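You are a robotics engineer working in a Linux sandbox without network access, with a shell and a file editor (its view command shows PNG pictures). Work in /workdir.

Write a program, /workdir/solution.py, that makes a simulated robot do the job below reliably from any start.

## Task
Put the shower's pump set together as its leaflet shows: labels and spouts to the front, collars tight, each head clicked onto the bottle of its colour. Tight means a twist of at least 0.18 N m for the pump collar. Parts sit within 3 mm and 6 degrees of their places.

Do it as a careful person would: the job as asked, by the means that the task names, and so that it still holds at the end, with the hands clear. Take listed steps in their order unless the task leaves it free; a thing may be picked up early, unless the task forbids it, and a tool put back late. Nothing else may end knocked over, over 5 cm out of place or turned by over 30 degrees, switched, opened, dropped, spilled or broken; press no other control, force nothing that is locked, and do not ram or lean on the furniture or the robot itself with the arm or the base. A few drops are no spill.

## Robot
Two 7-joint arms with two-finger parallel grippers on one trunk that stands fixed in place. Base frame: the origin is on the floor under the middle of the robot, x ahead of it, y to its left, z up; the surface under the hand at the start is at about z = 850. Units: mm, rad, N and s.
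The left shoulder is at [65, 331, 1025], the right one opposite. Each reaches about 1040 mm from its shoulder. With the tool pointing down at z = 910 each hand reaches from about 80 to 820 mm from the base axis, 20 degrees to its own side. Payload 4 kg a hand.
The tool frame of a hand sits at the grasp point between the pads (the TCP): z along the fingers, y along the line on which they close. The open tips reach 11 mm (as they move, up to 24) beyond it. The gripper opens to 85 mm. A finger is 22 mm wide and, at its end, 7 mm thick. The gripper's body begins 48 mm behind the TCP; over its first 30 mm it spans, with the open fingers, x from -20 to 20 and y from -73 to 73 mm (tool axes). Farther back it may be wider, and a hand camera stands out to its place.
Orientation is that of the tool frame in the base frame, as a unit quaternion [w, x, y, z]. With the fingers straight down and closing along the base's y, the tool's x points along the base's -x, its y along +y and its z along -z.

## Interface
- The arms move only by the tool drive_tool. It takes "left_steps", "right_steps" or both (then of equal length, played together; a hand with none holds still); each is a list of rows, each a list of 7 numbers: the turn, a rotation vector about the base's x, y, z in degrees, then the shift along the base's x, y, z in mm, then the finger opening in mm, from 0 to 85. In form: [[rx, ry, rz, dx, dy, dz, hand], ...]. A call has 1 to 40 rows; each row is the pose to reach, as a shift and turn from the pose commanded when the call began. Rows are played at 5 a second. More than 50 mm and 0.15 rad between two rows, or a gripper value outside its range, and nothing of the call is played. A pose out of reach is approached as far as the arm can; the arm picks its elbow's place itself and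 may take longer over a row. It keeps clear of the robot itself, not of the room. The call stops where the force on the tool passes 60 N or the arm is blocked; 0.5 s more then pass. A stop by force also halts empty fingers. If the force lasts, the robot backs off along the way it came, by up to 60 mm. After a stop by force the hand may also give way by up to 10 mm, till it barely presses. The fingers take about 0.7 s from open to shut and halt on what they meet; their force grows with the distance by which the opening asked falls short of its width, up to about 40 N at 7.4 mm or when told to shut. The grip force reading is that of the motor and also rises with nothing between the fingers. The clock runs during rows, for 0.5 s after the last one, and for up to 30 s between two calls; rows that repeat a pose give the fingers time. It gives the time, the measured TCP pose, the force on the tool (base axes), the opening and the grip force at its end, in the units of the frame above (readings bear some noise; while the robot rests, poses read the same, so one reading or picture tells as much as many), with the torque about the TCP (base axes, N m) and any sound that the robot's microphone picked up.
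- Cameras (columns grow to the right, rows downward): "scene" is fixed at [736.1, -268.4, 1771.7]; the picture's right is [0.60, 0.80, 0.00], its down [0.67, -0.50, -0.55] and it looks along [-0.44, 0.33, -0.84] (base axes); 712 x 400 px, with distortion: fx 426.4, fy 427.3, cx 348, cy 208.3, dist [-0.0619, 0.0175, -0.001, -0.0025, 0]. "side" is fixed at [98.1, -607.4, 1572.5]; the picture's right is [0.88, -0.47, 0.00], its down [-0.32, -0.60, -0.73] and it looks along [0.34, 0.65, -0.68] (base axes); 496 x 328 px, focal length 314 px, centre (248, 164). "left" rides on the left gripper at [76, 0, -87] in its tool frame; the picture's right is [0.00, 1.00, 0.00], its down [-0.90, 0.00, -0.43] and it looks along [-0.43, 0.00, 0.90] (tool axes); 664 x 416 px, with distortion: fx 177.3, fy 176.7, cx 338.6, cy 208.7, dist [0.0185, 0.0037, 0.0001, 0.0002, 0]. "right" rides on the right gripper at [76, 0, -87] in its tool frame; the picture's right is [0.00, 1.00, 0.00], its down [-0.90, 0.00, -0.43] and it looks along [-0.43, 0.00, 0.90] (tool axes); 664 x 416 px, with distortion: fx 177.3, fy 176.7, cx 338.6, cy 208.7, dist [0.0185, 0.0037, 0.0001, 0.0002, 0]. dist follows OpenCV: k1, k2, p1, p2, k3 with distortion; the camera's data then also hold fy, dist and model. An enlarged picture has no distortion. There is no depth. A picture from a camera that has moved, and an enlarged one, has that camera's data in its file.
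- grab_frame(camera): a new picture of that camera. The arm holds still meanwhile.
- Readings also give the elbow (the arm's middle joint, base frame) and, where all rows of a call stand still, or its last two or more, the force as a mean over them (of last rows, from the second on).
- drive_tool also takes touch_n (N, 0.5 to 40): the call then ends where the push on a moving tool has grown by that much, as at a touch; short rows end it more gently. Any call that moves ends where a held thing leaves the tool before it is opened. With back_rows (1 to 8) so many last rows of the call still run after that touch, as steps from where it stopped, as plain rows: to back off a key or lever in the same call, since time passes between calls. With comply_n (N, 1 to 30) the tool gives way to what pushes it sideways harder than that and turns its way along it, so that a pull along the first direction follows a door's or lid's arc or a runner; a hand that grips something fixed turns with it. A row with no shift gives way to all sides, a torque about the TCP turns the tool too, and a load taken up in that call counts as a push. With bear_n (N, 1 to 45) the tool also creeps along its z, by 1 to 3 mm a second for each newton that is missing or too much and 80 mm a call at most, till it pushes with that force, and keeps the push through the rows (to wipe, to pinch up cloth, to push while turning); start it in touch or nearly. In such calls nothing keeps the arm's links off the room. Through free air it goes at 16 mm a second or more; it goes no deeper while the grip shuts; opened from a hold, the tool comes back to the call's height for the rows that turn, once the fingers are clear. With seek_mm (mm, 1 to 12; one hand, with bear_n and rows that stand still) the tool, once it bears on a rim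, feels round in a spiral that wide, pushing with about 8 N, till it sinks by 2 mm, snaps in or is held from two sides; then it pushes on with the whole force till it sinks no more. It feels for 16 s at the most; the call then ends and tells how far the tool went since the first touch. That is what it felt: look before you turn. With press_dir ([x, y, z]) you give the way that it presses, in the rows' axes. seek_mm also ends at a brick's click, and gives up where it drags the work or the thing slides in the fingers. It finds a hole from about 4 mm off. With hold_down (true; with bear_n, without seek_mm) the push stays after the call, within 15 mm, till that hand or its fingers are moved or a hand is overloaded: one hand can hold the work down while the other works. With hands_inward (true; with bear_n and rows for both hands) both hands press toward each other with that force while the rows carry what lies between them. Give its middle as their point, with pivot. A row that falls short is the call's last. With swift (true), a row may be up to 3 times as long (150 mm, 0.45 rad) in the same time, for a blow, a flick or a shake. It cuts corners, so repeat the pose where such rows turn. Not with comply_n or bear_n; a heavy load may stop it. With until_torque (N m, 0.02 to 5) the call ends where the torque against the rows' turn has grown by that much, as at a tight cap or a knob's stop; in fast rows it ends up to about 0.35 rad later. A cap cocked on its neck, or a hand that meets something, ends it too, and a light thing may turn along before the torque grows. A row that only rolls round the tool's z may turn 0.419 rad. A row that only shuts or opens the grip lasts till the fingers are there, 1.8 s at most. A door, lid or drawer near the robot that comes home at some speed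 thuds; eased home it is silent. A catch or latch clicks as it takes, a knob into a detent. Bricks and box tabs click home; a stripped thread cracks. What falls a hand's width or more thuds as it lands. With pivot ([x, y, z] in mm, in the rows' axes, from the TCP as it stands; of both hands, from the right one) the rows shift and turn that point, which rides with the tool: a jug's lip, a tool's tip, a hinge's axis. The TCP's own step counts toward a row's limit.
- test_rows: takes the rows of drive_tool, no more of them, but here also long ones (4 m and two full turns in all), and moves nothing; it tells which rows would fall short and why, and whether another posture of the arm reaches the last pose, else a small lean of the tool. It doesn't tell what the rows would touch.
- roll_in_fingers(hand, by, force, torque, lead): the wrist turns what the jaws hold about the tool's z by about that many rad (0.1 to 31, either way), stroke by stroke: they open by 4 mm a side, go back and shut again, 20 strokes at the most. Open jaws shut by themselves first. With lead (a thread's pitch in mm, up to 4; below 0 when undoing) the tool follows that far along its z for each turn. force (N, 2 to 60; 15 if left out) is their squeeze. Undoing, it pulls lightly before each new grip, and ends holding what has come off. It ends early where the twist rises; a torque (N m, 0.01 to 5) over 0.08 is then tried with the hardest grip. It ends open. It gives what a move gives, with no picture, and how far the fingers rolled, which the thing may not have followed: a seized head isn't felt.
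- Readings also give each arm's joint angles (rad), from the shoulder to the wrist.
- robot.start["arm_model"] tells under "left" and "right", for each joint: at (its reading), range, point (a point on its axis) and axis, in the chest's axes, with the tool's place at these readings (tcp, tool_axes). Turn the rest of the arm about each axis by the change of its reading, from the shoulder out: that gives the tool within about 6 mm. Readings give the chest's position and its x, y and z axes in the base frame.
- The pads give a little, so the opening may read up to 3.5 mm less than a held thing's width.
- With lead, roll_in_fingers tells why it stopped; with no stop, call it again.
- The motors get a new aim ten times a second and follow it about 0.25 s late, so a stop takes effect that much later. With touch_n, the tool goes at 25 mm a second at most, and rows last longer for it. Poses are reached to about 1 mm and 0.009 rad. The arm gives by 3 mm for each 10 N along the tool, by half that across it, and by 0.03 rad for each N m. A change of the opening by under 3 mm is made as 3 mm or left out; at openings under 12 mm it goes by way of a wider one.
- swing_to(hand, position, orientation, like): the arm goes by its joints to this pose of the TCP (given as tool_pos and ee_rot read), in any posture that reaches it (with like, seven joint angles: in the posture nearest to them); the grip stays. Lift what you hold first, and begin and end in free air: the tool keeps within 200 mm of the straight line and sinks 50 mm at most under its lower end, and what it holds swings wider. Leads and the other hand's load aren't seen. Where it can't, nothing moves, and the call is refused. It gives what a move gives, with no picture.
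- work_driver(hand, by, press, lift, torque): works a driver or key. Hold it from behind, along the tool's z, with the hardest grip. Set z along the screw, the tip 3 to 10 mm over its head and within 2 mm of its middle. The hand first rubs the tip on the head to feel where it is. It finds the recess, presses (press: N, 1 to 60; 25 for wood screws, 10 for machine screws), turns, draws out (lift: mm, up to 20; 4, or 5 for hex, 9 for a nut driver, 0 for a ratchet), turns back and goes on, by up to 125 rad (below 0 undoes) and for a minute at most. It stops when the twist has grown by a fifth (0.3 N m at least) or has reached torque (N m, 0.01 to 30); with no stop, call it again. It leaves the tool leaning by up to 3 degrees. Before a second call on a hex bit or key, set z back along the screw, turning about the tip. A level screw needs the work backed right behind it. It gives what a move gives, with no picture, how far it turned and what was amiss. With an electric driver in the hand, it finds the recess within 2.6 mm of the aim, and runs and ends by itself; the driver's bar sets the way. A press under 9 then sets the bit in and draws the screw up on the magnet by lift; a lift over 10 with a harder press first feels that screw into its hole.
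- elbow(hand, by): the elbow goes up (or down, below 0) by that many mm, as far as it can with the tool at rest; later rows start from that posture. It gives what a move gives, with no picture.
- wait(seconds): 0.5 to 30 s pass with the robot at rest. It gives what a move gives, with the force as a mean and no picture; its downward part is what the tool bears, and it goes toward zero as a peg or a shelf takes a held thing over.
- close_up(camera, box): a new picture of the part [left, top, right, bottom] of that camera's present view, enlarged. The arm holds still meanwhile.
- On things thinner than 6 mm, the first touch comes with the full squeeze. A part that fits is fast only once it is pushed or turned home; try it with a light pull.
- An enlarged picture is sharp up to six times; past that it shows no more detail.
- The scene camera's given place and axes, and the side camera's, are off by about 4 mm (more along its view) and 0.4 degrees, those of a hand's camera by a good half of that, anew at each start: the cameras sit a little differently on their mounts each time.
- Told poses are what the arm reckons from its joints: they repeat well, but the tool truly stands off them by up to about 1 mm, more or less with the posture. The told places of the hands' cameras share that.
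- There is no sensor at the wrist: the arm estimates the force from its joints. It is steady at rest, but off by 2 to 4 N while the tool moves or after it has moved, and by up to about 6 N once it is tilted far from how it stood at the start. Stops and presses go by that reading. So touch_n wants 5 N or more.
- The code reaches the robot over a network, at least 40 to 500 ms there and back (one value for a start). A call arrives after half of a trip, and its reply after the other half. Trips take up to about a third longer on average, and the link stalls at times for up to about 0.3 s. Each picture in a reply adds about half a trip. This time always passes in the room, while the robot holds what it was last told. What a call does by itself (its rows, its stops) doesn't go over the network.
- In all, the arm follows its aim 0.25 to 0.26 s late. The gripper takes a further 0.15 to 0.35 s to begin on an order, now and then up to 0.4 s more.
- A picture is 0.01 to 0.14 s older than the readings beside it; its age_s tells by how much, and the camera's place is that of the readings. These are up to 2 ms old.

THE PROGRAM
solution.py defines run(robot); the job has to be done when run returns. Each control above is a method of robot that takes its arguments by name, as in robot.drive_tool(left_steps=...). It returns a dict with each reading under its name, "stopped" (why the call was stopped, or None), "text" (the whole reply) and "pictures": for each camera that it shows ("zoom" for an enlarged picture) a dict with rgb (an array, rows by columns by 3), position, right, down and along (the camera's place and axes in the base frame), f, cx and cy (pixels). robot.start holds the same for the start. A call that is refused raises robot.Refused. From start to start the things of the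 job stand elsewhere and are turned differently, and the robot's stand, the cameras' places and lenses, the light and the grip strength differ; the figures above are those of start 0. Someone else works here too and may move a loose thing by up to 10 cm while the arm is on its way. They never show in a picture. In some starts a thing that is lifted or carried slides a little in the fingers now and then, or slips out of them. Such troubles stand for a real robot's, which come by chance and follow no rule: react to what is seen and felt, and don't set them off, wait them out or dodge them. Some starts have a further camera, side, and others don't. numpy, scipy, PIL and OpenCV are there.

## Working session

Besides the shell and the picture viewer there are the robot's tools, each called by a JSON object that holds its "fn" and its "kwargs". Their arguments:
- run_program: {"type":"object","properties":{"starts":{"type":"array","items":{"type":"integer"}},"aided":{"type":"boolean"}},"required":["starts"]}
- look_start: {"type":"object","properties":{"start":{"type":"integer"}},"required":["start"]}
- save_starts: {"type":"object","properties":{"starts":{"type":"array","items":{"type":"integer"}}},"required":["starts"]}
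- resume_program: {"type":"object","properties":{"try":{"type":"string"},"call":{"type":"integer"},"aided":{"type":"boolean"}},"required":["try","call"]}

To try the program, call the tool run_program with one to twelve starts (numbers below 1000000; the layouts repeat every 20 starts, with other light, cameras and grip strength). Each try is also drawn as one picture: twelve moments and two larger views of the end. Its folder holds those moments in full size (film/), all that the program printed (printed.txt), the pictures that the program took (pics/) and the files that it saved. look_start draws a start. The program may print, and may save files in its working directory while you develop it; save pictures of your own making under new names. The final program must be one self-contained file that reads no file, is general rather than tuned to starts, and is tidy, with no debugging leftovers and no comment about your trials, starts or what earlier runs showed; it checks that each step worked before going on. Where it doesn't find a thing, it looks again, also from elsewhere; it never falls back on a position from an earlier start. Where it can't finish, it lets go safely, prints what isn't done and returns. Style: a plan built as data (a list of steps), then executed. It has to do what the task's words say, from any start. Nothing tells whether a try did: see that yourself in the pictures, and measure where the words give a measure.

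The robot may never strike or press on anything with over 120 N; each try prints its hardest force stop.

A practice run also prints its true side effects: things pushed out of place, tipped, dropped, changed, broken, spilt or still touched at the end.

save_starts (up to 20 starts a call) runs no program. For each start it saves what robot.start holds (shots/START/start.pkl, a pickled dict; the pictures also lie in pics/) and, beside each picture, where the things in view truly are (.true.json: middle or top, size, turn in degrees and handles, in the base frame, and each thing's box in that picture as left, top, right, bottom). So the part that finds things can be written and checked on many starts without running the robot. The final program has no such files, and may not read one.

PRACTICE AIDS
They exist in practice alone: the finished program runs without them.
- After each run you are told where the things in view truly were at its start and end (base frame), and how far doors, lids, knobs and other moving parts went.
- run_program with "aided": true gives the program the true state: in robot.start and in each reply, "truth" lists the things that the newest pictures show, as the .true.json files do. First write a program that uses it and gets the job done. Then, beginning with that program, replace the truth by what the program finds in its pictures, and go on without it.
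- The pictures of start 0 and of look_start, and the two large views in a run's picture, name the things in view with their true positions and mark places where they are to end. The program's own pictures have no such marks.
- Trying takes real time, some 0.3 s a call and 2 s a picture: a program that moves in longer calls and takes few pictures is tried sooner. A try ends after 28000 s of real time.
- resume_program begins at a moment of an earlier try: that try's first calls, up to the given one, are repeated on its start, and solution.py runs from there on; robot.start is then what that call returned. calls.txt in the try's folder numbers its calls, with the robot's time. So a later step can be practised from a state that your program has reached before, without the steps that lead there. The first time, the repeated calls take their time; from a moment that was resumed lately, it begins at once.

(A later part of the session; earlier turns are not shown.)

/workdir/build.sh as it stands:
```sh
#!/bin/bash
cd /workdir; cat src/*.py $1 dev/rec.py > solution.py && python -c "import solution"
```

```bash
cd /workdir; cat src/60_fitter.py src/70_plan.py
```

```text
# ---------------------------------------------------------------------------
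# Fitting the parts, and checking the work.
# ---------------------------------------------------------------------------

THREAD_LEAD = 3.0
TIGHTENING_TORQUE = 0.3
AIMS = ((0, 0), (0, 0), (0.8, 0), (-0.8, 0), (0, 0.8), (0, -0.8))


class BaseMissing(Trouble):
    """What a part goes into does not show where it was."""


class Fitter:
    """Carries out the steps of the plan, and checks each of them."""

    def __init__(self, scout):
        self.scout, self.bench, self.hands = scout, scout.bench, Hands(scout)
        self.chosen, self.seated, self.stiff = {}, [], set()

    def part_of(self, joint):
        if joint not in self.chosen:
            free = [part for part in self.bench.parts if part.name == joint.part and part not in self.chosen.values()]
            self.chosen[joint] = min(free, key=lambda part: part.pose is None)
        return self.chosen[joint]

    def base_of(self, joint):
        return self.chosen[joint.base] if joint.base else self.bench.caddy

    def goal(self, joint, height=0.0):
        """The part's pose at a height over its seat: upright, facing front, in line with the mouth."""
        base = self.base_of(joint)
        x, y, _ = carry(base.pose, (*joint.seat[:2], base.height))
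        return shift(x, y, self.bench.table + joint.level + height) @ turn(z=heading(self.bench.caddy.pose[:, 0]))

    def offset(self, joint):
        """How the part lies off its seat, as last seen."""
        return inv(self.goal(joint)) @ self.part_of(joint).pose

    def working_arm(self, point):
        return min(self.scout.arms.values(), key=lambda arm: norm(arm.aim[:3, 3] - point))

    def both_views(self, point, width):
        """Close-ups by the working hand and by the watching one."""
        arm = self.working_arm(point)
        own, watch = arm.look(point, width), self.scout.other(arm).look(point, width)
        watch.tool = shift(*-watch.camera.skew) @ watch.tool
        return own, watch

    def measure(self, joint):
        """Fits the held part and its base to the pictures of both hands."""
        load, base, bench = self.hands.load, self.base_of(joint), self.bench
        part, pinch = load.part, UP * load.grip.height
        top, low = carry(load.pose, UP * part.height), self.goal(joint)[:3, 3]
        low[2] = base.pose[2, 3] + base.height - 10
        own, watch = self.both_views((top + low) / 2, top[2] - low[2] + 2 * part.shape.half[1] + 40)
        tool, hand = own.tool, [(own.hand, own.tool)]

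        def outlines(thing, pose, others):
            return [Outline(own, thing.shape, pose, others), Outline(watch, thing.shape, pose, others + hand)]

        held, place = tool @ load.hold, base.pose
        checkpoint(load.arm.robot, self, joint, name="me")  # DEV
        of_part = outlines(part, held, bench.bodies())
        of_base = outlines(base, place, [*bench.bodies(base), (part.shape, held)])
        swings = [tool @ nudged(load.hold, (0, 0, 0, 0, pitch, 0), pinch) for pitch in around(15, 1)]
        slid = best_trial(of_part, swings, grid(around(7, 0.7), [0], around(7, 0.7)) @ tool[:3, :3].T, 0.6)
        print("slide?", round(support(of_part, held), 2), round(support(of_part, slid), 2))  # DEV
        if support(of_part, slid) > support(of_part, held) + 0.15:
            held = slid
        place = best_trial(of_base, [place], grid(around(4, 0.5), around(4, 0.5), [0]), 0.6)
        skews = grid(around(3.7, 0.4), around(3.7, 0.4), [0]) @ watch.pose[:3, :3].T - watch.camera.skew
        votes = [each.agreement(pose, skews, 0.5) for each, pose in ((of_part[1], held), (of_base[1], place))]
        skew = skews[np.argmax(sum(votes) - norm(skews, axis=1))]

        def poses(change):
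            return tool @ nudged(inv(tool) @ held, change[:6], pinch), nudged(place, change[6:12], UP * base.height)

        def seen_at(change):
            eyes = inv(own.pose), inv(watch.pose) @ shift(*(skew + change[12:]))
            return [eye @ pose for pose in poses(change) for eye in eyes]

        in_hand = np.array([2, 0.5, 2, 0.5, 3, 2 * (part.kind == "head")]) * (0.15 if part.kind == "spring" else 1)
        change = fit(of_part + of_base, seen_at, (*in_hand, 1.5, 1.5, 0.5, 0.3, 0.3, 0 if base.round else 1, 1, 1, 1))
        shares = [support([each], each.view.pose @ seen) for each, seen in zip(of_part + of_base, seen_at(change))]
        held, place = poses(change)
        d = inv(tool) @ held  # DEV
        print("MEAS", part.name, "hold", carry(d, pinch) - carry(load.hold, pinch), turn_vector(d @ inv(load.hold)), "base", (place - base.pose)[:3, 3], "off", watch.camera.skew + skew + change[12:], np.array(shares))  # DEV
        dbg2(f"meas {part.name}", zip(of_part + of_base, seen_at(change)))  # DEV
        if not load.is_held() or max(shares[:2]) < 0.4:
            raise Trouble(f"the {part.name} does not show in the hand")
        load.hold = inv(tool) @ held
        if max(shares[2:]) < 0.5:
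            raise BaseMissing(f"the {base.name} does not show where it was")
        base.pose = shift(z=(base.pose - place)[2, 3]) @ place
        if min(shares[2:]) > 0.6:
            watch.camera.skew = watch.camera.skew + skew + change[12:]

    def inspect(self, joint, height=0.0):
        """Finds the part near that height over its seat, in the pictures of both hands."""
        part, pose = self.part_of(joint), self.goal(joint, height)
        views = self.both_views(carry(pose, UP * (part.height - 15)), max(100, 5 * part.shape.half[1]))
        others = [*self.bench.bodies(part), (views[0].hand, views[0].tool)]
        outlines = outlines_of(views, part.shape, pose, others)
        pose = best_trial(outlines, [pose], grid(span(-2, 2, 0.5), span(-2, 2, 0.5), span(-6, 14, 0.5)), 0.6)
        if not part.round:
            pose = best_trial(outlines, [pose @ turn(z=yaw) for yaw in around(30, 1)], np.zeros((1, 3)), 0.6)
        pose, share = align(views, part.shape, pose, 1, (1, 1, 1, 1, 1, 0 if part.round else 2), others)
        print("INSP", part.name, fmt(inv(self.goal(joint, height)) @ pose), round(share, 2))  # DEV
        dbg(f"insp {part.name}", [(view, part.shape, pose, others) for view in views])  # DEV
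        if share < 0.45:
            raise Trouble(f"the {part.name} does not show in its place")
        part.pose = pose

    def inspect_bore(self, joint):
        """Looks down the barrel: its far wall only brightens upward, unless a spring's coils stand before it."""
        mouth = self.goal(joint, joint.mouth)[:3, 3]
        arm = self.working_arm(mouth)
        off = ((arm.aim @ arm.camera.mount)[:3, 3] - mouth)[:2]
        arm.move(arm.eased(shift(*(22 * unit(off) - off)) @ arm.aim))
        view = arm.look(mouth, 60)
        sides = [shift(*mouth) @ turn(z=heading(mouth - view.eye) + angle) for angle in around(40, 5)]
        wall = np.array([carry(side, grid([6.5], [0], span(-36, -4, 0.5))) for side in sides])
        light = np.median(sample(view.rgb.mean(2), view.project(wall)), 0) + 10
        print("BORE", round((light / np.maximum.accumulate(light)).min(), 2))  # DEV
        if (light / np.maximum.accumulate(light)).min() > 0.85:
            raise Trouble("the spring does not show in its barrel")
        self.part_of(joint).pose = self.goal(joint)

    def look_in_seat(self, joint):
        if joint.part == "spring":
            self.inspect_bore(joint)
        else:
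            self.inspect(joint, joint.rest)

    def is_in(self, joint):
        """Whether the part, as last seen, stands upright and has entered its base."""
        part = self.part_of(joint)
        if part.pose is None:
            return False
        off = self.offset(joint)
        upright = lean_of(off) < 5 and (part.round or abs(heading(off[:, 0])) < 45)
        return upright and norm(off[:2, 3]) < 5 and off[2, 3] < joint.entry

    def lower(self, joint):
        """Brings the held part over its seat and lowers it.

        A part that lands on the rim is lifted, measured anew and then aimed a little aside. One
        that has entered is never lifted, since it might take its base along, but pushed on.
        """
        load = self.hands.load
        arm, part = load.arm, load.part
        _, spin = self.hands.placing(arm, part, inv(load.hold), self.goal(joint, joint.release))

        def pose(height):
            return self.goal(joint, height) @ turn(z=spin)

        high = self.bench.top() + HEADROOM
        over = high - pose(0)[2, 3]
        load.bring(pose(over), high)
        self.measure(joint)
        if norm((pose(over) - load.pose)[:3, 3]) > 3:
            load.bring(pose(over), high)
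        for aside in AIMS:
            arm.approach(pose(joint.mouth + 5) @ inv(load.hold))
            self.measure(joint)
            start = shift(*aside) @ pose(joint.mouth + 2) @ inv(load.hold)
            end = shift(z=joint.release - joint.mouth - 2) @ arm.home_in(start, load.hold[:3, 3]) @ start
            for _ in range(2):
                arm.feel(end, 6)
                short = (arm.pose - end)[2, 3]
                print("DOWN", part.name, (load.pose - self.goal(joint, joint.release))[:3, 3])  # DEV
                if short < 1.5:
                    return
            if not load.is_held():
                raise Trouble(f"the {part.name} slipped out of the fingers")
            if joint.release + short < joint.entry:
                if part.kind != "collar":
                    arm.feel(shift(z=-10) @ end, 20)
                    print("PUSH", part.name, (load.pose - self.goal(joint, joint.release))[:3, 3])  # DEV
                    arm.play([arm.pose])
                    self.stiff.add(joint)
                return
        if part.kind == "bottle":
            self.hands.put_back()
        raise Trouble(f"the {part.name} did not go in")

    def fetch(self, joint):
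        """Gets the part into a hand that holds it by its top.

        A bottle that lay is first stood up again, so that its label can be looked for.
        """
        part, hands, goal = self.part_of(joint), self.hands, self.goal(joint, joint.release)
        if not hands.load:
            hands.take(part, goal)
        if not hands.load.by_top:
            hands.pass_over(goal)
            if part.kind == "bottle":
                hands.put_back()
                raise Trouble(f"the {part.name} had to be stood up")

    def locate(self, joint):
        """Looks for a lost part; one that was lost over its seat may have ended in it."""
        part = self.part_of(joint)
        if part.last_seen is not None and norm(part.last_seen[:2] - self.goal(joint)[:2, 3]) < 25:
            with contextlib.suppress(Trouble):
                self.look_in_seat(joint)
        if part.pose is None:
            self.scout.search(part)

    def insert(self, joint):
        """Puts the part into its base, or onto it."""
        part = self.part_of(joint)
        if part.pose is None and not self.hands.load:
            self.locate(joint)
        if not self.is_in(joint):
            self.fetch(joint)
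            for arm in self.scout.arms.values():
                arm.heard = ""
            try:
                self.lower(joint)
            except BaseMissing:
                self.hands.put_back()
                self.scout.follow_caddy(self.seated)
                raise
            self.hands.let_go()
            self.look_in_seat(joint)
        if not self.is_in(joint):
            raise Trouble(f"the {part.name} has not gone in straight")
        self.seated.append(part)

    def stand_over(self, point, opening, azimuths=(0,)):
        """Brings a hand upright with its tips round the point."""
        place = point + UP * tip_of(opening)
        near = self.working_arm(place)
        for arm in (near, self.scout.other(near), near):
            pose = min((tool_pose(place, azimuth) for azimuth in azimuths), key=lambda pose: abs(arm.wrist_turn(pose)))
            if arm.reaches(shift(z=20) @ pose):
                break
        self.scout.take_turn(arm)
        arm.travel(pose, self.bench.top() + 2 * HEADROOM, opening)
        return arm

    def has_snapped(self):
        return any("snap" in arm.heard for arm in self.scout.arms.values())

    def press(self, joint):
        """Presses a part home with the shut finger tips, and looks at it."""
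        arm = self.stand_over(self.goal(joint, joint.mouth + self.part_of(joint).height)[:3, 3], 0)
        arm.feel(shift(z=-joint.mouth - 40) @ arm.aim, 40)
        if not self.has_snapped():
            arm.bear_down()
        arm.step(30 * UP, 5)
        arm.climb(self.bench.top() + 2 * HEADROOM)
        arm.set_grip(42)
        self.inspect(joint)

    def settle(self, joint):
        """Makes sure that the part is down; one that went in stiffly or stands proud is pressed."""
        if joint in self.stiff or abs(self.offset(joint)[2, 3]) > 1.8:
            self.press(joint)
        if abs(self.offset(joint)[2, 3]) > 2.5:
            raise Trouble(f"the {joint.part} is not down in its place")

    def tighten(self, joint):
        """Screws the collar down until it turns no further under a twist well over the one asked for."""
        collar = self.part_of(joint)
        arm, tight = self.stand_over(carry(collar.pose, UP * collar.height) + UP * (0.5 - collar.height), 48), False
        for by in (24.0, 3.0, 3.0, 3.0):
            reply = arm.call("roll_in_fingers", hand=arm.side, by=by, lead=THREAD_LEAD, torque=TIGHTENING_TORQUE)
            tight = "torque asked" in str(reply["stopped"]) and reply["fingers rolled"] < 0.2
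            if tight:
                break
        arm.aim, arm.grip = arm.pose, min(85.0, arm.opening)
        arm.climb(arm.aim[2, 3] + LIFT)
        self.inspect(joint)
        if not tight or self.offset(joint)[2, 3] > 1.8:
            raise Trouble("the collar is not tight yet")

    def straighten(self, joint):
        """Turns the spout to the front if it is off, while the head is still loose on its stem."""
        head, grip, yaw = self.part_of(joint), TOP_GRIPS["head"], heading(self.offset(joint)[:, 0])
        if abs(yaw) > 2.5:
            spout = heading(head.pose[:, 1])
            arm = self.stand_over(carry(head.pose, UP * (grip.height - grip.depth)), grip.open, (spout, spout + 180))
            arm.set_grip(grip.width - grip.squeeze)
            arm.play(arm.way_to(arm.aim @ turn(z=yaw), 5))
            arm.set_grip(grip.open)
            arm.step(LIFT * UP, 8)
            self.inspect(joint)
        if abs(heading(self.offset(joint)[:, 0])) > 4:
            raise Trouble(f"the spout of the {head.name} does not point to the front")

    def click(self, joint):
        """Presses the head until it is heard to snap on."""
        self.press(joint)
        off = self.offset(joint)
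        if not self.has_snapped() or abs(off[2, 3]) > 2.5:
            raise Trouble(f"the {joint.part} has not clicked on")
        if abs(heading(off[:, 0])) > 6:
            raise Trouble(f"the {joint.part} has turned away from the front")


# ---------------------------------------------------------------------------
# The plan.
# ---------------------------------------------------------------------------


@dataclass(frozen=True, eq=False)
class Joint:
    """Where a part sits on the part of another joint, or in the caddy.

    The seat is where its foot ends. The others are heights over the seat: where it first meets its
    base, where it has surely entered, where it is let go, and where it rests until it is made fast.
    """

    part: str
    base: "Joint"
    seat: tuple
    mouth: float
    entry: float
    release: float
    rest: float = 0.0

    @property
    def level(self):
        return self.seat[2] + (self.base.level if self.base else 0.0)

    def __str__(self):
        base = self.base
        while base and base.base:
            base = base.base
        return f"the {self.part} of the {base.part}" if base else f"the {self.part}"


@dataclass(frozen=True)
class Step:
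    action: str
    joint: Joint

    def __str__(self):
        return f"{self.action} {self.joint}"


def make_plan():
    """The leaflet's steps, in its order."""
    bottles = [Joint(f"{colour} bottle", None, (*pocket, 18), 24, 14, 0.5) for colour, pocket in POCKETS.items()]
    barrels = [Joint("barrel", bottle, (0, 0, 6), 46, 32, 9.5) for bottle in bottles]
    springs = [Joint("spring", barrel, (0, 0, 72), 38, 33, 29) for barrel in barrels]
    pistons = [Joint("piston", barrel, (0, 0, 94), 16, 13.5, 0.5) for barrel in barrels]
    collars = [Joint("collar", barrel, (0, 0, 96), 42, 12, 8.3, 8) for barrel in barrels]
    heads = [Joint(f"{colour} head", collar, (0, 0, 33), 9, 7, 1.2, 1.2) for colour, collar in zip(POCKETS, collars)]
    brush = Joint("brush", None, (*BRUSH_SOCKET, 18), 26, 16, 0.7)
    funnel = Joint("funnel", None, (*FUNNEL_SOCKET, 18), 22, 12, 0.7)
    stages = [
        (bottles + barrels, ("insert", "settle")),
        (springs, ("insert",)),
        (pistons, ("insert", "settle")),
        (collars, ("insert", "tighten")),
        (heads, ("insert", "straighten", "click")),
        ([brush, funnel], ("insert", "settle")),
    ]
    return [Step(action, joint) for joints, actions in stages for joint in joints for action in actions]


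def carry_out(fitter, step):
    print("STEP", step, now())  # DEV
    try:
        getattr(fitter, step.action)(step.joint)
    except Trouble:
        fitter.hands.withdraw()
        raise


def run(robot):
    readings = dict(robot.start)
    scout = Scout({side: Arm(robot, side, readings) for side in ("left", "right")}, Bench())
    fitter, plan = Fitter(scout), make_plan()
    try:
        scout, fitter, plan = restore(robot, scout, fitter, plan) or (scout.survey(), (scout, fitter, plan))[1]  # DEV: scout.survey()
        while plan:
            checkpoint(robot, scout, fitter, plan)  # DEV
            devretry(fitter, plan, f"to {plan[0]}", [functools.partial(carry_out, fitter, plan[0])] * 7)  # DEV: retry(f"to {plan[0]}", [functools.partial(carry_out, fitter, plan[0])] * 12)
            plan.pop(0)
    except Trouble as trouble:
        print(f"{trouble}. Not done: {'; '.join(map(str, plan))}.")
    try:
        fitter.hands.put_back()
        for arm in scout.arms.values():
            scout.stand_by(arm)
    except Trouble as trouble:
        print(f"The hands could not be taken clear: {trouble}")
```

```bash
cd /workdir; cat src/35_things.py src/50_survey.py
```

```text
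# ---------------------------------------------------------------------------
# The things on the bench, and what is known of them.
# ---------------------------------------------------------------------------

SEARCH_RANGE = (200, 280)
LEDGES = (3, 16, 42, 116)


class Trouble(Exception):
    """Something did not work out; the step is looked at anew and tried again."""


@dataclass(eq=False)
class Thing:
    """A thing, the marks (tint, weight, points) that it is known by, and its pose while that is known."""

    name: str
    shape: Shape
    marks: list
    yaws: range = range(1)
    pose: np.ndarray = None
    home: np.ndarray = None
    last_seen: np.ndarray = None
    fumbles: int = 0

    def lose(self, pose):
        self.pose, self.last_seen = None, carry(pose, self.shape.middle)

    @property
    def kind(self):
        return self.name.split()[-1]

    @property
    def tints(self):
        return {tint for tint, weight, _ in self.marks if weight > 0}

    @property
    def round(self):
        return len(self.yaws) == 1

    @property
    def middle(self):
        return carry(self.pose, self.shape.middle)

    @property
    def height(self):
        return 2 * self.shape.middle[2]


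def hoops(*heights_and_radii, x=0.0, y=0.0):
    return np.vstack([ring(z, r, x, y, 8.0)[:, :3] for z, r in heights_and_radii])


def border(x, y, z, half_x, half_y):
    return rectangle(x, y, z, half_x, half_y, 16.0)[:, :3]


def plain(tint, inside, outside, contrast=0.6):
    return [(tint, 1.0, inside), (tint, -contrast, outside)]


def new_caddy():
    plate = np.vstack([border(0, 0, 16, 113, 53), grid(span(-100, 100, 20), (-48, -18), [16])])
    floors = np.vstack([border(x, y, 16, 8, 8) for x, y in POCKETS.values()])
    rims = [border(x, y, 42, 30, 30) for x, y in POCKETS.values()]
    rims += [hoops((42, 8), x=x, y=y) for x, y in (FUNNEL_SOCKET, BRUSH_SOCKET)]
    weighted = [(0.6, plate), (0.4, floors), (-0.6, np.vstack(rims)), (-0.5, border(0, 0, 8, 132, 72))]
    return Thing("caddy", CADDY, [("black", *mark) for mark in weighted], range(0, 360, 5))


def new_tray(shape):
    inside = np.vstack([border(0, 0, 5, 117, 122), border(0, 0, 5, 70, 70)])
    return Thing("tray", shape, plain("grey", inside, border(0, 0, 0, 133, 138), 1.0), range(-21, 22, 3))


def new_leaflet():
    inside = grid([0], span(-200, 200, 20), (8, 16))
    outside = np.vstack([grid([0], span(-200, 200, 50), [-12]), grid([0], (-224, 224), (6, 12, 18, 24))])
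    marks = plain("paper", carry(LEAFLET_LEAN, inside), carry(LEAFLET_LEAN, outside), 1.0)
    return Thing("leaflet", LEAFLET, marks, range(-21, 22, 3))


def new_bottle(colour):
    marks = plain(colour, grid((-22, 22), (-22, 22), (8, 80, 96)), grid((-31, 0, 31), (-31, 0, 31), [96]))
    return Thing(f"{colour} bottle", BOTTLE, marks, range(0, 90, 6))


def new_barrel():
    marks = plain("white", hoops((110, 9.5), (108, 10), (80, 7)), hoops((110, 17)))
    return Thing("barrel", BARREL, marks + [("purple", -1.0, hoops((40, 2), (54, 2)))])


def new_spring():
    return Thing("spring", SPRING, plain("wire", hoops((3, 5), (12, 5), (21, 5)), hoops((3, 11), (21, 11))))


def new_piston():
    inside, outside = hoops((4, 4.5), (16, 2), (28, 2), (42, 2.5)), hoops((4, 10), (42, 8))
    return Thing("piston", PISTON, plain("red", inside, outside))


def new_collar():
    inside = hoops((2, 14), (14, 14), (18, 9), (20, 2))
    return Thing("collar", COLLAR, plain("black", inside, hoops((14, 21), (14, 25))))


def new_head(colour):
    tint = "amber" if colour == "orange" else colour
    body = plain(tint, hoops((16, 8), (16, 4)), hoops((16, 15), (16, 19)))
    spout = plain(tint, grid([0], span(-30, -14, 2), [12]), grid((-7, 7), span(-30, -18, 4), [12]))
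    marks = [(tint, weight / 2, points) for _, weight, points in body + spout]
    return Thing(f"{colour} head", HEAD, marks, range(0, 360, 5))


def new_funnel():
    return Thing("funnel", FUNNEL, plain("yellow", hoops((54, 19), (48, 17), (36, 9)), hoops((54, 26))))


def new_brush():
    bristles = plain("white", hoops((104, 8), (88, 8), (72, 8)), hoops((104, 15)))
    return Thing("brush", BRUSH, bristles + [("purple", 0.5, hoops((40, 3), (54, 3)))])


class Bench:
    """The table's height and all things that have been found on it."""

    def __init__(self):
        self.table = NOMINAL_TABLE
        self.caddy, self.leaflet = new_caddy(), new_leaflet()
        self.trays = {"left": new_tray(TALL_PARTS_TRAY), "right": new_tray(SMALL_PARTS_TRAY)}
        tall = [*map(new_bottle, POCKETS), new_brush(), new_funnel(), *(new_barrel() for _ in POCKETS)]
        small = [*map(new_head, POCKETS), *(new() for new in (new_collar, new_piston, new_spring) for _ in POCKETS)]
        self.kits = {"right": small, "left": tall}
        self.parts = tall + small
        self.misses = []

    def known(self, *but):
        things = [self.caddy, self.leaflet, *self.trays.values(), *self.parts]
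        return [thing for thing in things if thing.pose is not None and thing not in but]

    def bodies(self, *but):
        return [(thing.shape, thing.pose) for thing in self.known(*but)]

    def floor(self, point):
        """The height of the table, the tray or the caddy under the point."""
        for base, height in [(self.caddy, CADDY_FLOOR), *((tray, TRAY_FLOOR) for tray in self.trays.values())]:
            if base.pose is not None and all(abs(carry(inv(base.pose), point)[:2]) < base.shape.half[:2]):
                return self.table + height
        return self.table

    def top(self):
        """The height of the tallest part, or of one that may stand somewhere unseen."""
        tops = [carry(part.pose, part.shape.skin)[:, 2].max() for part in self.known() if part in self.parts]
        return max([self.table + 120, *tops])

    def find_fixture(self, thing, views, low, high, riders=()):
        """Finds the caddy, a tray or the leaflet within a rectangle; riders are pairs of a part and its pose on it."""
        rests = [shift(z=self.table) @ turn(z=yaw) for yaw in thing.yaws]
        marks, fits = list(thing.marks), []
        for part, place in riders[: len(POCKETS)]:
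            marks += [(tint, weight / 2, carry(place, points)) for tint, weight, points in part.marks]
        for _, pose in tint_peaks(views, marks, rests, low, high, 4.0, 8):
            others = [(part.shape, pose @ place) for part, place in riders]
            fits.append(align(views, thing.shape, pose, 15, (3, 3, 0, 0, 0, 2), others, (8, 5, 3)))
            if fits[-1][1] > 0.6:
                break
        pose, share = max(fits, key=lambda found: found[1])
        print("fixture", thing.name, fmt(pose), round(share, 2), len(fits))  # DEV
        if share < 0.3:
            raise Trouble(f"the {thing.name} was not found")
        thing.pose = pose

    def standing(self, thing, views, centre, count):
        """Pairs of a support and a pose at which the views show such a thing standing, the clearest first."""
        rests = [shift(z=self.table + 3) @ turn(z=yaw) for yaw in thing.yaws]
        spread, found = (1, 1, 0.1, 0.3, 0.3, 0 if thing.round else 5), []
        low, high = centre[:2] - SEARCH_RANGE, centre[:2] + SEARCH_RANGE
        for score, pose in tint_peaks(views, thing.marks, rests, low, high, 2.0, count):
            if score > 0.25:
                pose[2, 3] = self.floor(pose[:3, 3])
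                pose, share = align(views, thing.shape, pose, 4, spread)
                found.append((score * share, share, pose))
        return [sighting[1:] for sighting in sorted(found, key=lambda sighting: -sighting[0])]

    def evidence(self, thing, view, centre):
        """For each pixel, whether it speaks for the thing (1), against it (-1) or shows something else (0)."""
        tinted = np.max([view.tint(tint) for tint in thing.tints], 0)
        size = int(4 * np.median(thing.shape.half) * view.scale(centre))
        weights = (2 * tinted - 1) * (cv2.morphologyEx(tinted, cv2.MORPH_OPEN, np.ones((size, size))) < 0.5)
        parts = [(part.shape, part.pose) for part in self.known(thing) if part in self.parts]
        for shape, pose in parts:
            covered = view.silhouette(shape, pose) > 0
            weights[covered] = weights[covered].clip(0) * (tinted[covered].sum() < 0.15 * covered.sum())
        return weights * (1 - view.silhouette(view.hand, view.tool))

    def fallen(self, thing, views, evidence, centre):
        """Pairs of a support and a pose at which the views show such a thing, whichever way up and on whatever."""
        shape, others, peaks = thing.shape, self.bodies(thing), []
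        low, high = centre[:2] - SEARCH_RANGE, centre[:2] + SEARCH_RANGE
        for lean in (0, 90, 180) if thing.round else (0, 90, 180, 270):
            rest = shift(z=-carry(turn(y=lean), shape.skin)[:, 2].min()) @ turn(y=lean)
            yaws = range(0, 360, 360 if thing.round and lean != 90 else 12)
            rests = [shift(z=self.table + ledge) @ turn(z=yaw) @ rest for ledge in LEDGES for yaw in yaws]
            marks = plain("own", *shape.footprint(rest), 0.4)
            marks = [(tint, weight, carry(inv(rest), points)) for tint, weight, points in marks]
            peaks += tint_peaks(views, marks, rests, low, high, 3.0, 3, {"own": evidence})
        level, free = (2, 2, 0, 0, 0, 4), (2, 2, 2, 4, 4, 4)
        for _, rough in sorted(peaks, key=lambda peak: -peak[0])[:5]:
            filled = fill_silhouettes(views, evidence, shape, rough)
            flat = shift(z=self.floor(rough[:3, 3]) - carry(rough, shape.skin)[:, 2].min()) @ rough
            starts = [(flat, level), (upended(shape, flat), level), (rough, free)]
            for start, spread in [*starts, (filled, free), (upended(shape, filled), free)]:
                pose, share = align(views, shape, start, 3 + shape.reach / 10, spread, others, (8, 6, 4, 3))
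                skin = carry(pose, shape.skin)
                height = skin[:, 2].min() - self.floor(skin[skin[:, 2].argmin()])
                if abs(height) < 3:
                    yield share, shift(z=-height) @ pose
                elif height > 0 and abs(self.gaps(skin, thing).min()) < 5:
                    yield share, pose

    def is_free(self, thing, pose):
        middle = carry(pose, [thing.shape.middle])
        return all(other.shape.gap(other.pose, middle, 5)[0] > 3 for other in self.known(thing) if other in self.parts)

    def find_parts(self, things, views, centre):
        """Looks for things that are alike and stand upright."""
        missing = list(things)
        for share, pose in self.standing(things[0], views, centre, len(things) + 3):
            if missing and share > 0.42 and self.is_free(missing[0], pose):
                missing[0].pose = missing[0].home = pose
                missing.pop(0)

    def find_stray(self, thing, views, centre):
        """Looks for a thing that may lie any way; a place where it was missed before counts for less."""
        evidence, most = [self.evidence(thing, view, centre) for view in views], 0.7
        for share, pose in [*self.standing(thing, views, centre, 6), *self.fallen(thing, views, evidence, centre)]:
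            merit = share + 0.5 * np.divide(*coverage(views, evidence, thing.shape, pose))
            merit -= 0.15 * sum(norm(carry(pose, thing.shape.middle) - place) < 5 for place in self.misses)
            if share > 0.4 and merit > 0.6 and self.is_free(thing, pose): print("stray?", thing.name, fmt(pose), round(share, 2), round(merit, 2), self.is_free(thing, pose))  # DEV
            if share > 0.4 and merit > most and self.is_free(thing, pose):
                thing.pose, most = pose, merit + 0.03
        if thing.kind == "spring" and thing.pose is not None and lean_of(thing.pose) > 90:
            thing.pose = upended(thing.shape, thing.pose)

    def find_label(self, bottle, views):
        """Turns the bottle's pose so that its front is the side that shows the label, if one does."""
        label, scores = grid(span(-18, 18, 4), [-26.2], span(35, 67, 4)), np.zeros(4)
        poses = [bottle.pose @ turn(z=90 * side) for side in range(4)]
        for view in views:
            white = view.tint("white")
            for side, pose in enumerate(poses):
                points = carry(pose, label)
                shown = view.frames(view.project(points)) & (unit(points - view.eye) @ pose[:3, 1] > 0.12)
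                for shape, place in [(view.hand, view.tool), *self.bodies(bottle)]:
                    shown[shown] = ~shape.hides(place, points[shown], view.eye, 1.5)
                share = sample(white, view.project(points[shown])).sum() / max(shown.sum(), 0.6 * len(label))
                scores[side] = max(scores[side], share)
        bottle.pose = poses[scores.argmax()]
        print("label", bottle.name, scores)  # DEV
        return scores.max() > max(0.5, np.sort(scores)[-2] + 0.3)

    def gaps(self, points, *but, limit=6.0):
        """How near each point comes to the table or to any known thing, up to a limit."""
        low, high = points.min(0) - limit, points.max(0) + limit
        near = [t for t in self.known(*but) if norm(t.middle - np.clip(t.middle, low, high)) < t.shape.reach]
        over_table = np.minimum(points[:, 2] - self.table, limit)
        return np.min([over_table, *(thing.shape.gap(thing.pose, points, limit) for thing in near)], 0)

# ---------------------------------------------------------------------------
# Looking over the bench.
# ---------------------------------------------------------------------------

HIGH = NOMINAL_TABLE + 300
MOST_LEAN = 40.0


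def retry(what, attempts):
    """Makes one attempt after the other until one works."""
    for attempt in attempts:
        try:
            return attempt()
        except Trouble as trouble:
            print(f"{what}: {trouble}")
    raise Trouble(f"gave up {what}")


class Scout:
    """Moves the hand cameras about to find things."""

    def __init__(self, arms, bench):
        self.arms, self.bench = arms, bench

    def other(self, arm):
        return self.arms["right" if arm.side == "left" else "left"]

    def stand_by(self, arm):
        """Takes the arm to its own side, from where its camera watches the caddy."""
        x, y = self.bench.caddy.pose[:2, 3]
        post = tool_pose((x - 50, y + arm.sign * 320, self.bench.table + 230), 0, (-arm.sign * 40, 0, 0))
        if norm(arm.aim - post) > 20:
            arm.travel(arm.eased(post), self.bench.table + 230)

    def take_turn(self, arm):
        self.stand_by(self.other(arm))

    def overview(self, x):
        for arm in self.arms.values():
            arm.climb(HIGH)
        for arm in sorted(self.arms.values(), key=lambda arm: arm.sign * arm.aim[1, 3]):
            arm.move(tool_pose((x, arm.sign * 220, HIGH + 50), 0), grip=85)
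        views = []
        for arm in self.arms.values():
            views += [arm.look((x + 20, arm.sign * y, NOMINAL_TABLE), 760) for y in (60, 380)]
            balance(arm.camera, views[-2:], grid(span(x - 140, x + 100, 10), span(-550, 550, 10), [NOMINAL_TABLE]))
        return views

    def calibrate(self, arm):
        """Looks at the caddy and the fingers from three sides; gives the table's height."""
        caddy = self.bench.caddy
        natural = heading(caddy.middle - arm.shoulder)
        views, finger_views = [], []
        for azimuth, height in ((-110, 210), (110, 210), (0, 280)):
            goal = tool_pose((*caddy.middle[:2], NOMINAL_TABLE + height), natural + azimuth)
            arm.travel(arm.eased(goal), NOMINAL_TABLE + 210, grip=40)
            views.append(arm.look(caddy.middle, 420))
            finger_views.append(arm.look(carry(arm.pose, (0, 0, 16)), 88))
        pose, share, finger_share = calibrate(arm.camera, finger_views, views, CADDY, caddy.pose)
        print("calibrated", arm.side, pose[:3, 3], share, finger_share, arm.camera.mount[:3, 3])  # DEV
        if min(share, finger_share) < 0.7:
            raise Trouble(f"the {arm.side} camera could not be measured against the caddy")
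        caddy.pose = pose
        return pose[2, 3]

    def find_fixtures(self, x):
        bench, views = self.bench, self.overview(x)
        bench.find_fixture(bench.caddy, views, (220, -350), (700, 350))
        heights, views_ahead = [], []
        for arm in self.arms.values():
            self.take_turn(arm)
            heights.append(self.calibrate(arm))
            ahead = bench.caddy.middle + (250, 0, 0)
            self.view_from(arm, bench.caddy.middle + (90, arm.sign * 100, 400), ahead)
            views_ahead.append(arm.look(ahead, 1500))
        bench.table = bench.caddy.pose[2, 3] = np.mean(heights)
        for arm, height in zip(self.arms.values(), heights):
            arm.camera.mount = shift(z=height - bench.table) @ arm.camera.mount
        x, y = bench.caddy.pose[:2, 3]
        bench.find_fixture(bench.trays["left"], views, (220, y + 100), (700, y + 600))
        bench.find_fixture(bench.trays["right"], views, (220, y - 600), (700, y - 100))
        back = max(tray.pose[0, 3] for tray in bench.trays.values()) + 135
        bench.find_fixture(bench.leaflet, views_ahead, (back, y - 400), (back + 250, y + 400))
        dbg("leaflet", [(view, LEAFLET, bench.leaflet.pose) for view in views_ahead])  # DEV

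    def view_from(self, arm, eye, point):
        """Takes the camera to the eye's place, or as near as it gets, and has it face the point."""
        home = np.array([arm.shoulder[0] + 400, arm.shoulder[1], eye[2]])
        for place in np.linspace(eye, home, 20):
            lean = np.clip(np.degrees(np.arctan2(point[0] - place[0], place[2] - point[2])) + 4, -12, 25)
            pose = tool_pose((0, 0, 0), 0, (0, -lean, 0))
            pose = shift(*(place - (pose @ arm.camera.mount)[:3, 3])) @ pose
            if arm.reaches(pose):
                break
        arm.travel(pose, self.bench.table + 220, grip=85)

    def scan(self, arm, centre, tall):
        """Pictures of the table round the centre, from three places."""
        self.take_turn(arm)
        height, width = (380, 480) if tall else (310, 340)
        centre, views = np.array([*centre[:2], self.bench.table]), []
        for x, y in ((0.3, -0.33), (-0.08, 0), (0.3, 0.33))[:: arm.sign]:
            self.view_from(arm, centre + (x * width, y * width, height), centre)
            views += [arm.look(centre + (dx, 0.6 * y * width, 20), width) for dx in (-80, 90)]
        return views

    def survey(self):
        """Finds the caddy, the trays and the leaflet, and then the parts on and round the trays."""
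        bench = self.bench
        retry("looking over the bench", [functools.partial(self.find_fixtures, x) for x in (400, 470, 340, 420)])
        for side, parts in bench.kits.items():
            centre = bench.trays[side].middle
            views = self.scan(self.arms[side], centre, side == "left")
            for name in dict.fromkeys(part.name for part in parts):
                bench.find_parts([part for part in parts if part.name == name], views, centre)
            for part in parts:
                self.find_front(self.arms[side], part, views)

    def nearest_arm(self, point):
        return self.arms["left" if point[1] > self.bench.caddy.pose[1, 3] else "right"]

    def search(self, part):
        """Looks for a part where it was last seen, then all over the bench."""
        bench = self.bench
        tall = part in bench.kits["left"]
        own, far = (bench.trays[side].middle for side in ("left", "right")[:: 1 if tall else -1])
        places = [own + (-70, 0, 0), bench.caddy.middle, own + (0, np.sign(own[1] - far[1]) * 150, 0), far]
        for centre in places if part.last_seen is None else [part.last_seen, *places]:
            arm = self.nearest_arm(centre)
            views = self.scan(arm, centre, tall)
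            checkpoint(arm.robot, self, part, centre, name="se")  # DEV
            bench.find_stray(part, views, centre)
            self.find_front(arm, part, views)
            if part.pose is not None:
                print("FOUND", part.name, fmt(part.pose))  # DEV
                return
        raise Trouble(f"the {part.name} was not found")

    def find_front(self, arm, part, views):
        """Finds a standing bottle's label, looking at its sides if need be; without one it is not found."""
        if part.kind != "bottle" or part.pose is None or lean_of(part.pose) > MOST_LEAN:
            return
        if self.bench.find_label(part, views):
            return
        centre = part.pose[:3, 3]
        sides = [(part.pose @ turn(z=angle))[:3, 0] for angle in range(0, 360, 90)]
        for outward in sorted(sides, key=lambda side: side[0]):
            self.view_from(arm, centre + 150 * outward + 330 * UP, centre)
            if self.bench.find_label(part, [arm.look(part.middle, 200)]):
                return
        part.lose(part.pose)

    def follow_caddy(self, parts):
        """Finds the caddy anew, and with it the parts that sit in it."""
        caddy, centre = self.bench.caddy, self.bench.caddy.middle
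        riders = [(part, inv(caddy.pose) @ part.pose) for part in parts]
        views = self.scan(self.nearest_arm(centre), centre, True)
        self.bench.find_fixture(caddy, views, centre[:2] - 130, centre[:2] + 130, riders)
        for part, place in riders:
            part.pose = caddy.pose @ place
```

```bash
cd /workdir; cat src/55_hands.py; ./build.sh; cat dev/resume.json; cat dev/f2.py
```

```text
# ---------------------------------------------------------------------------
# Taking parts, passing them from hand to hand, and letting them go.
# ---------------------------------------------------------------------------

FINGER_ROOM = 10.0
HEADROOM = 25.0
LIFT = 45.0
LEAST_DEPTH = 4.0
CRAMPED = 14.0


@dataclass(frozen=True)
class Grip:
    """A part's width and height where it is held, and how far the tips pass that place.

    The hand may spin about the part's axis, and pitch from its top (0) round to its foot (180).
    """

    width: float
    height: float
    depth: float
    squeeze: float
    spins: tuple = tuple(range(0, 360, 15))
    pitches: tuple = (0, 15, -15, 30, -30)

    @property
    def open(self):
        return self.width + FINGER_ROOM

    def tool(self, spin, pitch, short=0.0):
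        """The tool's pose in the part's frame."""
        pinch = shift(z=self.height) @ turn(z=spin) @ FINGERS_DOWN @ turn(y=pitch)
        return pinch @ shift(z=self.depth - short - tip_of(self.width))


TOP_GRIPS = {
    "bottle": Grip(24.4, 108, 7, 4),
    "barrel": Grip(24.2, 109.1, 9, 4),
    "spring": Grip(11.8, 17, 7, 3),
    "piston": Grip(8.2, 36, 9, 4),
    "collar": Grip(31.8, 9, 6, 5),
    "head": Grip(22, 10, 7, 6, (-120, -105, -90, -75, -60, 60, 75, 90, 105, 120)),
    "funnel": Grip(40.7, 51, 7, 4),
    "brush": Grip(20.2, 95, 10, 4),
}
ANY_PITCH = tuple(range(75, 286, 15))
LOW_GRIPS = {
    "bottle": [Grip(51.7, height, 8, 5, (0, 90, 180, 270), ANY_PITCH) for height in (45, 65, 25)],
    "barrel": [Grip(18, height, 6, 4, pitches=ANY_PITCH) for height in (80, 70)],
    "spring": [Grip(11.8, -3.5, 4.5, 3, pitches=(90, 270))],
    "piston": [Grip(12.1, height, 4.5, 4, pitches=ANY_PITCH) for height in (5, 11, -1)],
    "collar": [Grip(31.8, 6, 5, 5, pitches=ANY_PITCH)],
    "head": [Grip(22, 3, 4, 5, pitches=(180,)), Grip(22, -5, 8, 5, pitches=(90, 270))],
    "funnel": [Grip(8.4, 12, 5, 4, pitches=ANY_PITCH)],
    "brush": [Grip(11.8, height, 5, 4, pitches=ANY_PITCH) for height in (45, 28)],
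}


@dataclass
class Load:
    """A part in a hand, with its pose in the tool frame and the pose from which it was taken."""

    arm: Arm
    part: Thing
    grip: Grip
    hold: np.ndarray
    origin: np.ndarray

    @property
    def pose(self):
        return self.arm.pose @ self.hold

    @property
    def by_top(self):
        return self.grip == TOP_GRIPS[self.part.kind]

    def is_held(self):
        return abs(self.arm.opening - self.grip.width) < 2.0 and self.arm.read("finger_force") > 6

    def bring(self, pose, height):
        """Carries the part to that pose, on a way that keeps its foot at the height."""
        foot = self.hold[:3, 3]
        self.arm.travel(self.arm.eased(pose @ inv(self.hold), foot), height, foot=foot)


class Hands:
    """Chooses grasps, and keeps track of the one part that is held."""

    def __init__(self, scout):
        self.scout, self.bench = scout, scout.bench
        self.load = None

    def cost(self, arm, part, grip, tool):
        """How ill a pose suits the hand: out of reach, short of room, leaning or facing back."""
        if not (arm.reaches(tool) and arm.reaches(shift(z=LIFT) @ tool)):
            return np.inf
        opened, shut = (carry(tool, gripper_shape(opening).skin) for opening in (grip.open, grip.width))
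        points = np.vstack([opened, shut[shut[:, 2] < tool[2, 3]], *(opened[k::5] + UP * 15 * k for k in range(1, 5))])
        room = self.bench.gaps(points, part).min()
        azimuth, tilt = azimuth_and_tilt(tool)
        return 6 - room + 20 * np.clip(0.8 - room, 0, 1.5) + norm(tilt) / 20 + abs(azimuth) / 100

    def placing(self, arm, part, grasp, goal):
        """The cost of the best turn of a part about its axis at the goal, and that turn."""
        ahead = -azimuth_and_tilt(goal @ grasp)[0]
        spins = ahead + np.arange(0, 360, 20) if part.round else [0]
        return min((self.cost(arm, part, TOP_GRIPS[part.kind], goal @ turn(z=spin) @ grasp), spin) for spin in spins)

    def top_grasp(self, arm, part, goal, taking):
        """The cost and the grasp from the top that suits best, both for taking and at the goal."""
        grip, least, best = TOP_GRIPS[part.kind], np.inf, None
        for short, pitch in itertools.product(np.arange(0, grip.depth, 2), grip.pitches):
            placing = None
            for spin in grip.spins if 2.5 * short + 3 < least else ():
                grasp = grip.tool(spin, pitch, short)
                cost = 2.5 * short + taking(grasp)
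                if cost < least and (placing is None or not part.round):
                    placing, _ = self.placing(arm, part, grasp, goal)
                if cost < least and cost + placing < least:
                    least, best = cost + placing, grasp
        return least, best

    def grasps(self, arm, part, goal):
        """Ways to take the part as it lies, each as a cost, a grip and the tool's pose in the part's frame."""
        if lean_of(part.pose) < MOST_LEAN:
            grip = TOP_GRIPS[part.kind]
            cost, grasp = self.top_grasp(arm, part, goal, lambda grasp: self.cost(arm, part, grip, part.pose @ grasp))
            yield cost, grip, grasp
            return
        level = 0 if part.kind == "bottle" else heading(part.pose[2])
        for rank, grip in enumerate(LOW_GRIPS[part.kind]):
            shorts = np.arange(0, grip.depth - LEAST_DEPTH + 0.1, 2)
            for spin, pitch, short in itertools.product(grip.spins, grip.pitches, shorts):
                grasp = grip.tool(level + spin, pitch, short)
                if lean_of(part.pose @ grasp) < 180 - MOST_LEAN:
                    continue
                if part.shape.gap(inv(grasp), gripper_shape(grip.width + 2).skin, 2).min() < 0.3:
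                    continue
                for aside in (0, -3, 3):
                    cost = self.cost(arm, part, grip, part.pose @ grasp @ shift(y=aside))
                    yield cost + rank + short + abs(aside) / 2, grip, grasp @ shift(y=aside)

    def sweeps(self, arm, part):
        """Starts and ends of strokes by which the shut fingers push the part toward free room, the best first."""
        gaps, skin, tips = self.bench.gaps, carry(part.pose, part.shape.skin), gripper_shape(0).skin
        ground, strokes = np.array([*part.middle[:2], skin[:, 2].min()]), []
        patch = ground + hoops(*((3, radius) for radius in span(5, part.shape.reach + 15, 4)))
        heights = np.arange(1.5, 0.75 * np.ptp(skin[:, 2]), 4.3)[:5]
        for angle, length in itertools.product(range(0, 360, 15), (15, 30, 50, 80)):
            way, side = turn(z=angle)[:3, :2].T
            steps = span(0, length + 5, 5)[:, None, None] * way
            if gaps(np.vstack(skin + UP + steps[1:-1]), part).min() < -0.5:
                continue
            cost = 100 * np.mean(gaps(patch + length * way, part) < 2) + length * (1.5 - way[0]) / 20
            behind = ground + way * (((skin - ground) @ way).min() - 14) + UP * tip_of(0)
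            for height, aside, twist in itertools.product(heights, around(12, 4), (0, 90)):
                if twist or abs(aside) < 10:
                    start = tool_pose(behind + height * UP + aside * side, wrap(2 * (angle + twist)) / 2)
                    strokes.append((cost + height / 2 + abs(aside) + twist / 20, start, steps))
        for _, start, steps in sorted(strokes, key=lambda stroke: stroke[0]):
            end, hand = shift(*steps[-1, 0]) @ start, carry(start, tips)
            paths = (hand[hand[:, 2] < start[2, 3]], np.vstack(hand + steps))
            if all(gaps(path, part).min() > 1 for path in paths) and arm.reaches(start) and arm.reaches(end):
                yield start, end

    def make_room(self, arm, part):
        """Pushes a part that the fingers cannot get round to a better place, if there is a way."""
        start, end = next(self.sweeps(arm, part), (None, None))
        if start is None:
            return
        print("sweep", fmt(start @ FINGERS_DOWN), (end - start)[:2, 3], now())  # DEV
        part.lose(part.pose)
        part.fumbles = 0
        self.scout.take_turn(arm)
        arm.travel(shift(z=40) @ start, self.bench.top() + 2 * HEADROOM, 0)
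        arm.approach(start)
        arm.feel(end, 8)
        arm.step(LIFT * UP)
        raise Trouble(f"the {part.name} had to be pushed clear first")

    def shut_on(self, arm, part, grip, pose):
        arm.set_grip(grip.width - grip.squeeze - 3 * (part.fumbles > 2))
        load = Load(arm, part, grip, inv(arm.pose) @ pose, pose)
        load.hold[1, 3] -= carry(load.hold, UP * grip.height)[1]
        if not load.is_held():
            arm.set_grip(max(grip.open, min(85.0, arm.opening + FINGER_ROOM)))
            raise Trouble(f"the fingers did not get hold of the {part.name}")
        return load

    def take(self, part, goal):
        """Looks at the part once more from close by, and lifts it."""
        scout, bench = self.scout, self.bench
        near = scout.nearest_arm(part.middle)
        for arm in (near, scout.other(near)):
            cost, grip, grasp = min(self.grasps(arm, part, goal), key=lambda way: way[0], default=[np.inf] * 3)
            if cost < np.inf:
                break
        if lean_of(part.pose) >= MOST_LEAN and cost + 5 * part.fumbles > CRAMPED:
            self.make_room(near, part)
        try:
            if cost == np.inf:
                bench.misses.append(part.middle)
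                raise Trouble(f"the {part.name} is out of reach")
            print("grasp", arm.side, round(cost, 1), grip.height, fmt(grasp @ FINGERS_DOWN))  # DEV
            way = part.pose[:3, 2] if grip == TOP_GRIPS[part.kind] else -(part.pose @ grasp)[:3, 2]
            scout.take_turn(arm)
            arm.travel(shift(*(40 * way)) @ part.pose @ grasp, bench.top() + 2 * HEADROOM, grip.open)
            view = arm.look(part.middle, 2 * part.shape.reach + 50)
            lean = 1.0 if part.kind in ("barrel", "brush") else 0.2
            pose, share = align([view], part.shape, part.pose, 3, (1, 1, 0.1, lean, lean, 2), bench.bodies(part))
            print("PICK", part.name, fmt(pose), "moved", (pose - part.pose)[:3, 3], round(share, 2))  # DEV
            dbg(f"pick {part.name}", [(view, part.shape, pose)])  # DEV
            if share < 0.65:
                bench.misses.append(part.middle)
            if share < 0.45:
                raise Trouble(f"the {part.name} is no longer where it was")
            part.fumbles += 1
            arm.approach(pose @ grasp)
            self.load = self.shut_on(arm, part, grip, pose)
        finally:
            part.lose(part.pose)
        if lean_of(pose) < 10 and pose[2, 3] < bench.table + 10:
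            part.home = pose
        elif part.home is None:
            part.home = shift(*part.last_seen[:2], bench.floor(part.last_seen))
        arm.step(LIFT * way)
        part.fumbles = 0

    def meeting(self, taker, grasp):
        """The part's pose in the air at which both hands reach it most easily."""
        load, options = self.load, []
        for x, lean, spin in itertools.product((430, 370), range(0, 91, 15), range(0, 360, 15)):
            pose = shift(x, 0, self.bench.table + 330) @ turn(x=-taker.sign * lean) @ turn(z=spin)
            pose = pose @ shift(z=-load.grip.height)
            tools = {load.arm: pose @ inv(load.hold), taker: pose @ grasp}
            if all(arm.reaches(tool) and arm.reaches(tool @ shift(z=-100)) for arm, tool in tools.items()):
                strain = [angle_between(tool[:3, 2], np.array([0, -arm.sign, -1])) for arm, tool in tools.items()]
                strain += [arm.wrist_turn(tool) / 5 for arm, tool in tools.items()]
                options.append((norm(strain), pose))
        return min(options, key=lambda option: option[0], default=(np.inf, None))

    def pass_over(self, goal):
        """Lets the other hand take a part by its top, which was out of reach as it lay."""
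        load = self.load
        part, giver, taker = load.part, load.arm, self.scout.other(load.arm)
        grip, holding = TOP_GRIPS[part.kind], gripper_shape(load.grip.width)
        fingers = np.vstack([gripper_shape(opening).skin for opening in (grip.open, grip.width)])

        def taking(grasp):
            room = holding.gap(inv(load.hold), carry(grasp, fingers), 6).min()
            return np.inf if room < 1.5 else 3 * (6 - room) + self.meeting(taker, grasp)[0] / 20

        cost, grasp = self.top_grasp(taker, part, goal, taking)
        if cost == np.inf:
            raise Trouble(f"the {part.name} cannot be passed to the other hand")
        _, pose = self.meeting(taker, grasp)
        print("pass", round(cost, 1), fmt(grasp @ FINGERS_DOWN), fmt(pose), now())  # DEV
        for arm in (giver, taker):
            arm.climb(pose[2, 3])
        taker.move(pose @ grasp @ shift(z=-100), grip=grip.open)
        giver.move(pose @ inv(load.hold) @ shift(z=-100))
        giver.move(pose @ inv(load.hold), 20)
        try:
            dbg("pass", [(arm.look(carry(load.pose, part.shape.middle), 160), part.shape, load.pose) for arm in (giver, taker)])  # DEV
            taker.approach(load.pose @ grasp)
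            self.load = self.shut_on(taker, part, grip, load.pose)
            giver.set_grip(load.grip.open)
        finally:
            empty = self.scout.other(self.load.arm)
            empty.step(-100 * empty.aim[:3, 2])
        taker.step(-60 * taker.aim[:3, 2], 20)
        self.scout.stand_by(giver)

    def let_go(self):
        load, self.load = self.load, None
        load.part.lose(load.pose)
        load.arm.set_grip(load.grip.open)
        load.arm.step(LIFT * UP, 8)

    def put_back(self):
        """Sets the part in the hand down where it first stood or, if it is held low, where it lay."""
        if not self.load:
            return
        load, pose = self.load, self.load.origin
        self.scout.take_turn(load.arm)
        if load.by_top:
            turns = [load.part.home @ turn(z=spin) for spin in range(0, 360, 30 if load.part.round else 90)]
            pose = min(turns, key=lambda pose: self.cost(load.arm, load.part, load.grip, pose @ inv(load.hold)))
        load.bring(shift(z=LIFT) @ pose, self.bench.top() + HEADROOM)
        load.arm.feel(pose @ inv(load.hold), 6)
        self.let_go()

    def withdraw(self):
        """After trouble: notes whether the load is gone, lifts both hands clear, and lays a lying part back."""
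        load = self.load
        if load:
            load.arm.set_grip(load.arm.grip)
            if load.is_held():
                load.arm.climb(self.bench.top() + HEADROOM, load.hold[:3, 3])
            else:
                load.part.lose(load.pose)
                self.load = None
        for arm in self.scout.arms.values():
            arm.climb(self.bench.top() + 2 * HEADROOM)
        if self.load and not self.load.by_top:
            self.put_back()
["029_start1", 631]
from lib import *
import lib
for run in sys.argv[1:]:
    run,_,only=run.partition(':')
    V,B=loadrun('/workdir/runs/'+run)
    for f in sorted(glob.glob(f'/workdir/runs/{run}/se*pkl')):
        n=int(f[-8:-4])
        if only and str(n) not in only.split(','): continue
        sc,part,centre=U_(open(f,'rb')).load(); views=[V[k] for k in V if k<=n][-6:]; L=[]
        lib.print=lambda *a:L.append(a); t=time.time(); sc.bench.find_stray(part,views,centre)
        L=sorted([l for l in L if l[-1]],key=lambda l:-l[-2])
        print(n,part.name,f'{time.time()-t:.0f}s',part.pose is not None and fmt(part.pose),[(float(l[3]),float(l[4]),l[2][1:4]+l[2].split('lean')[1][1:7]) for l in L[:1]+L[3::4][:3]],flush=True)
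```

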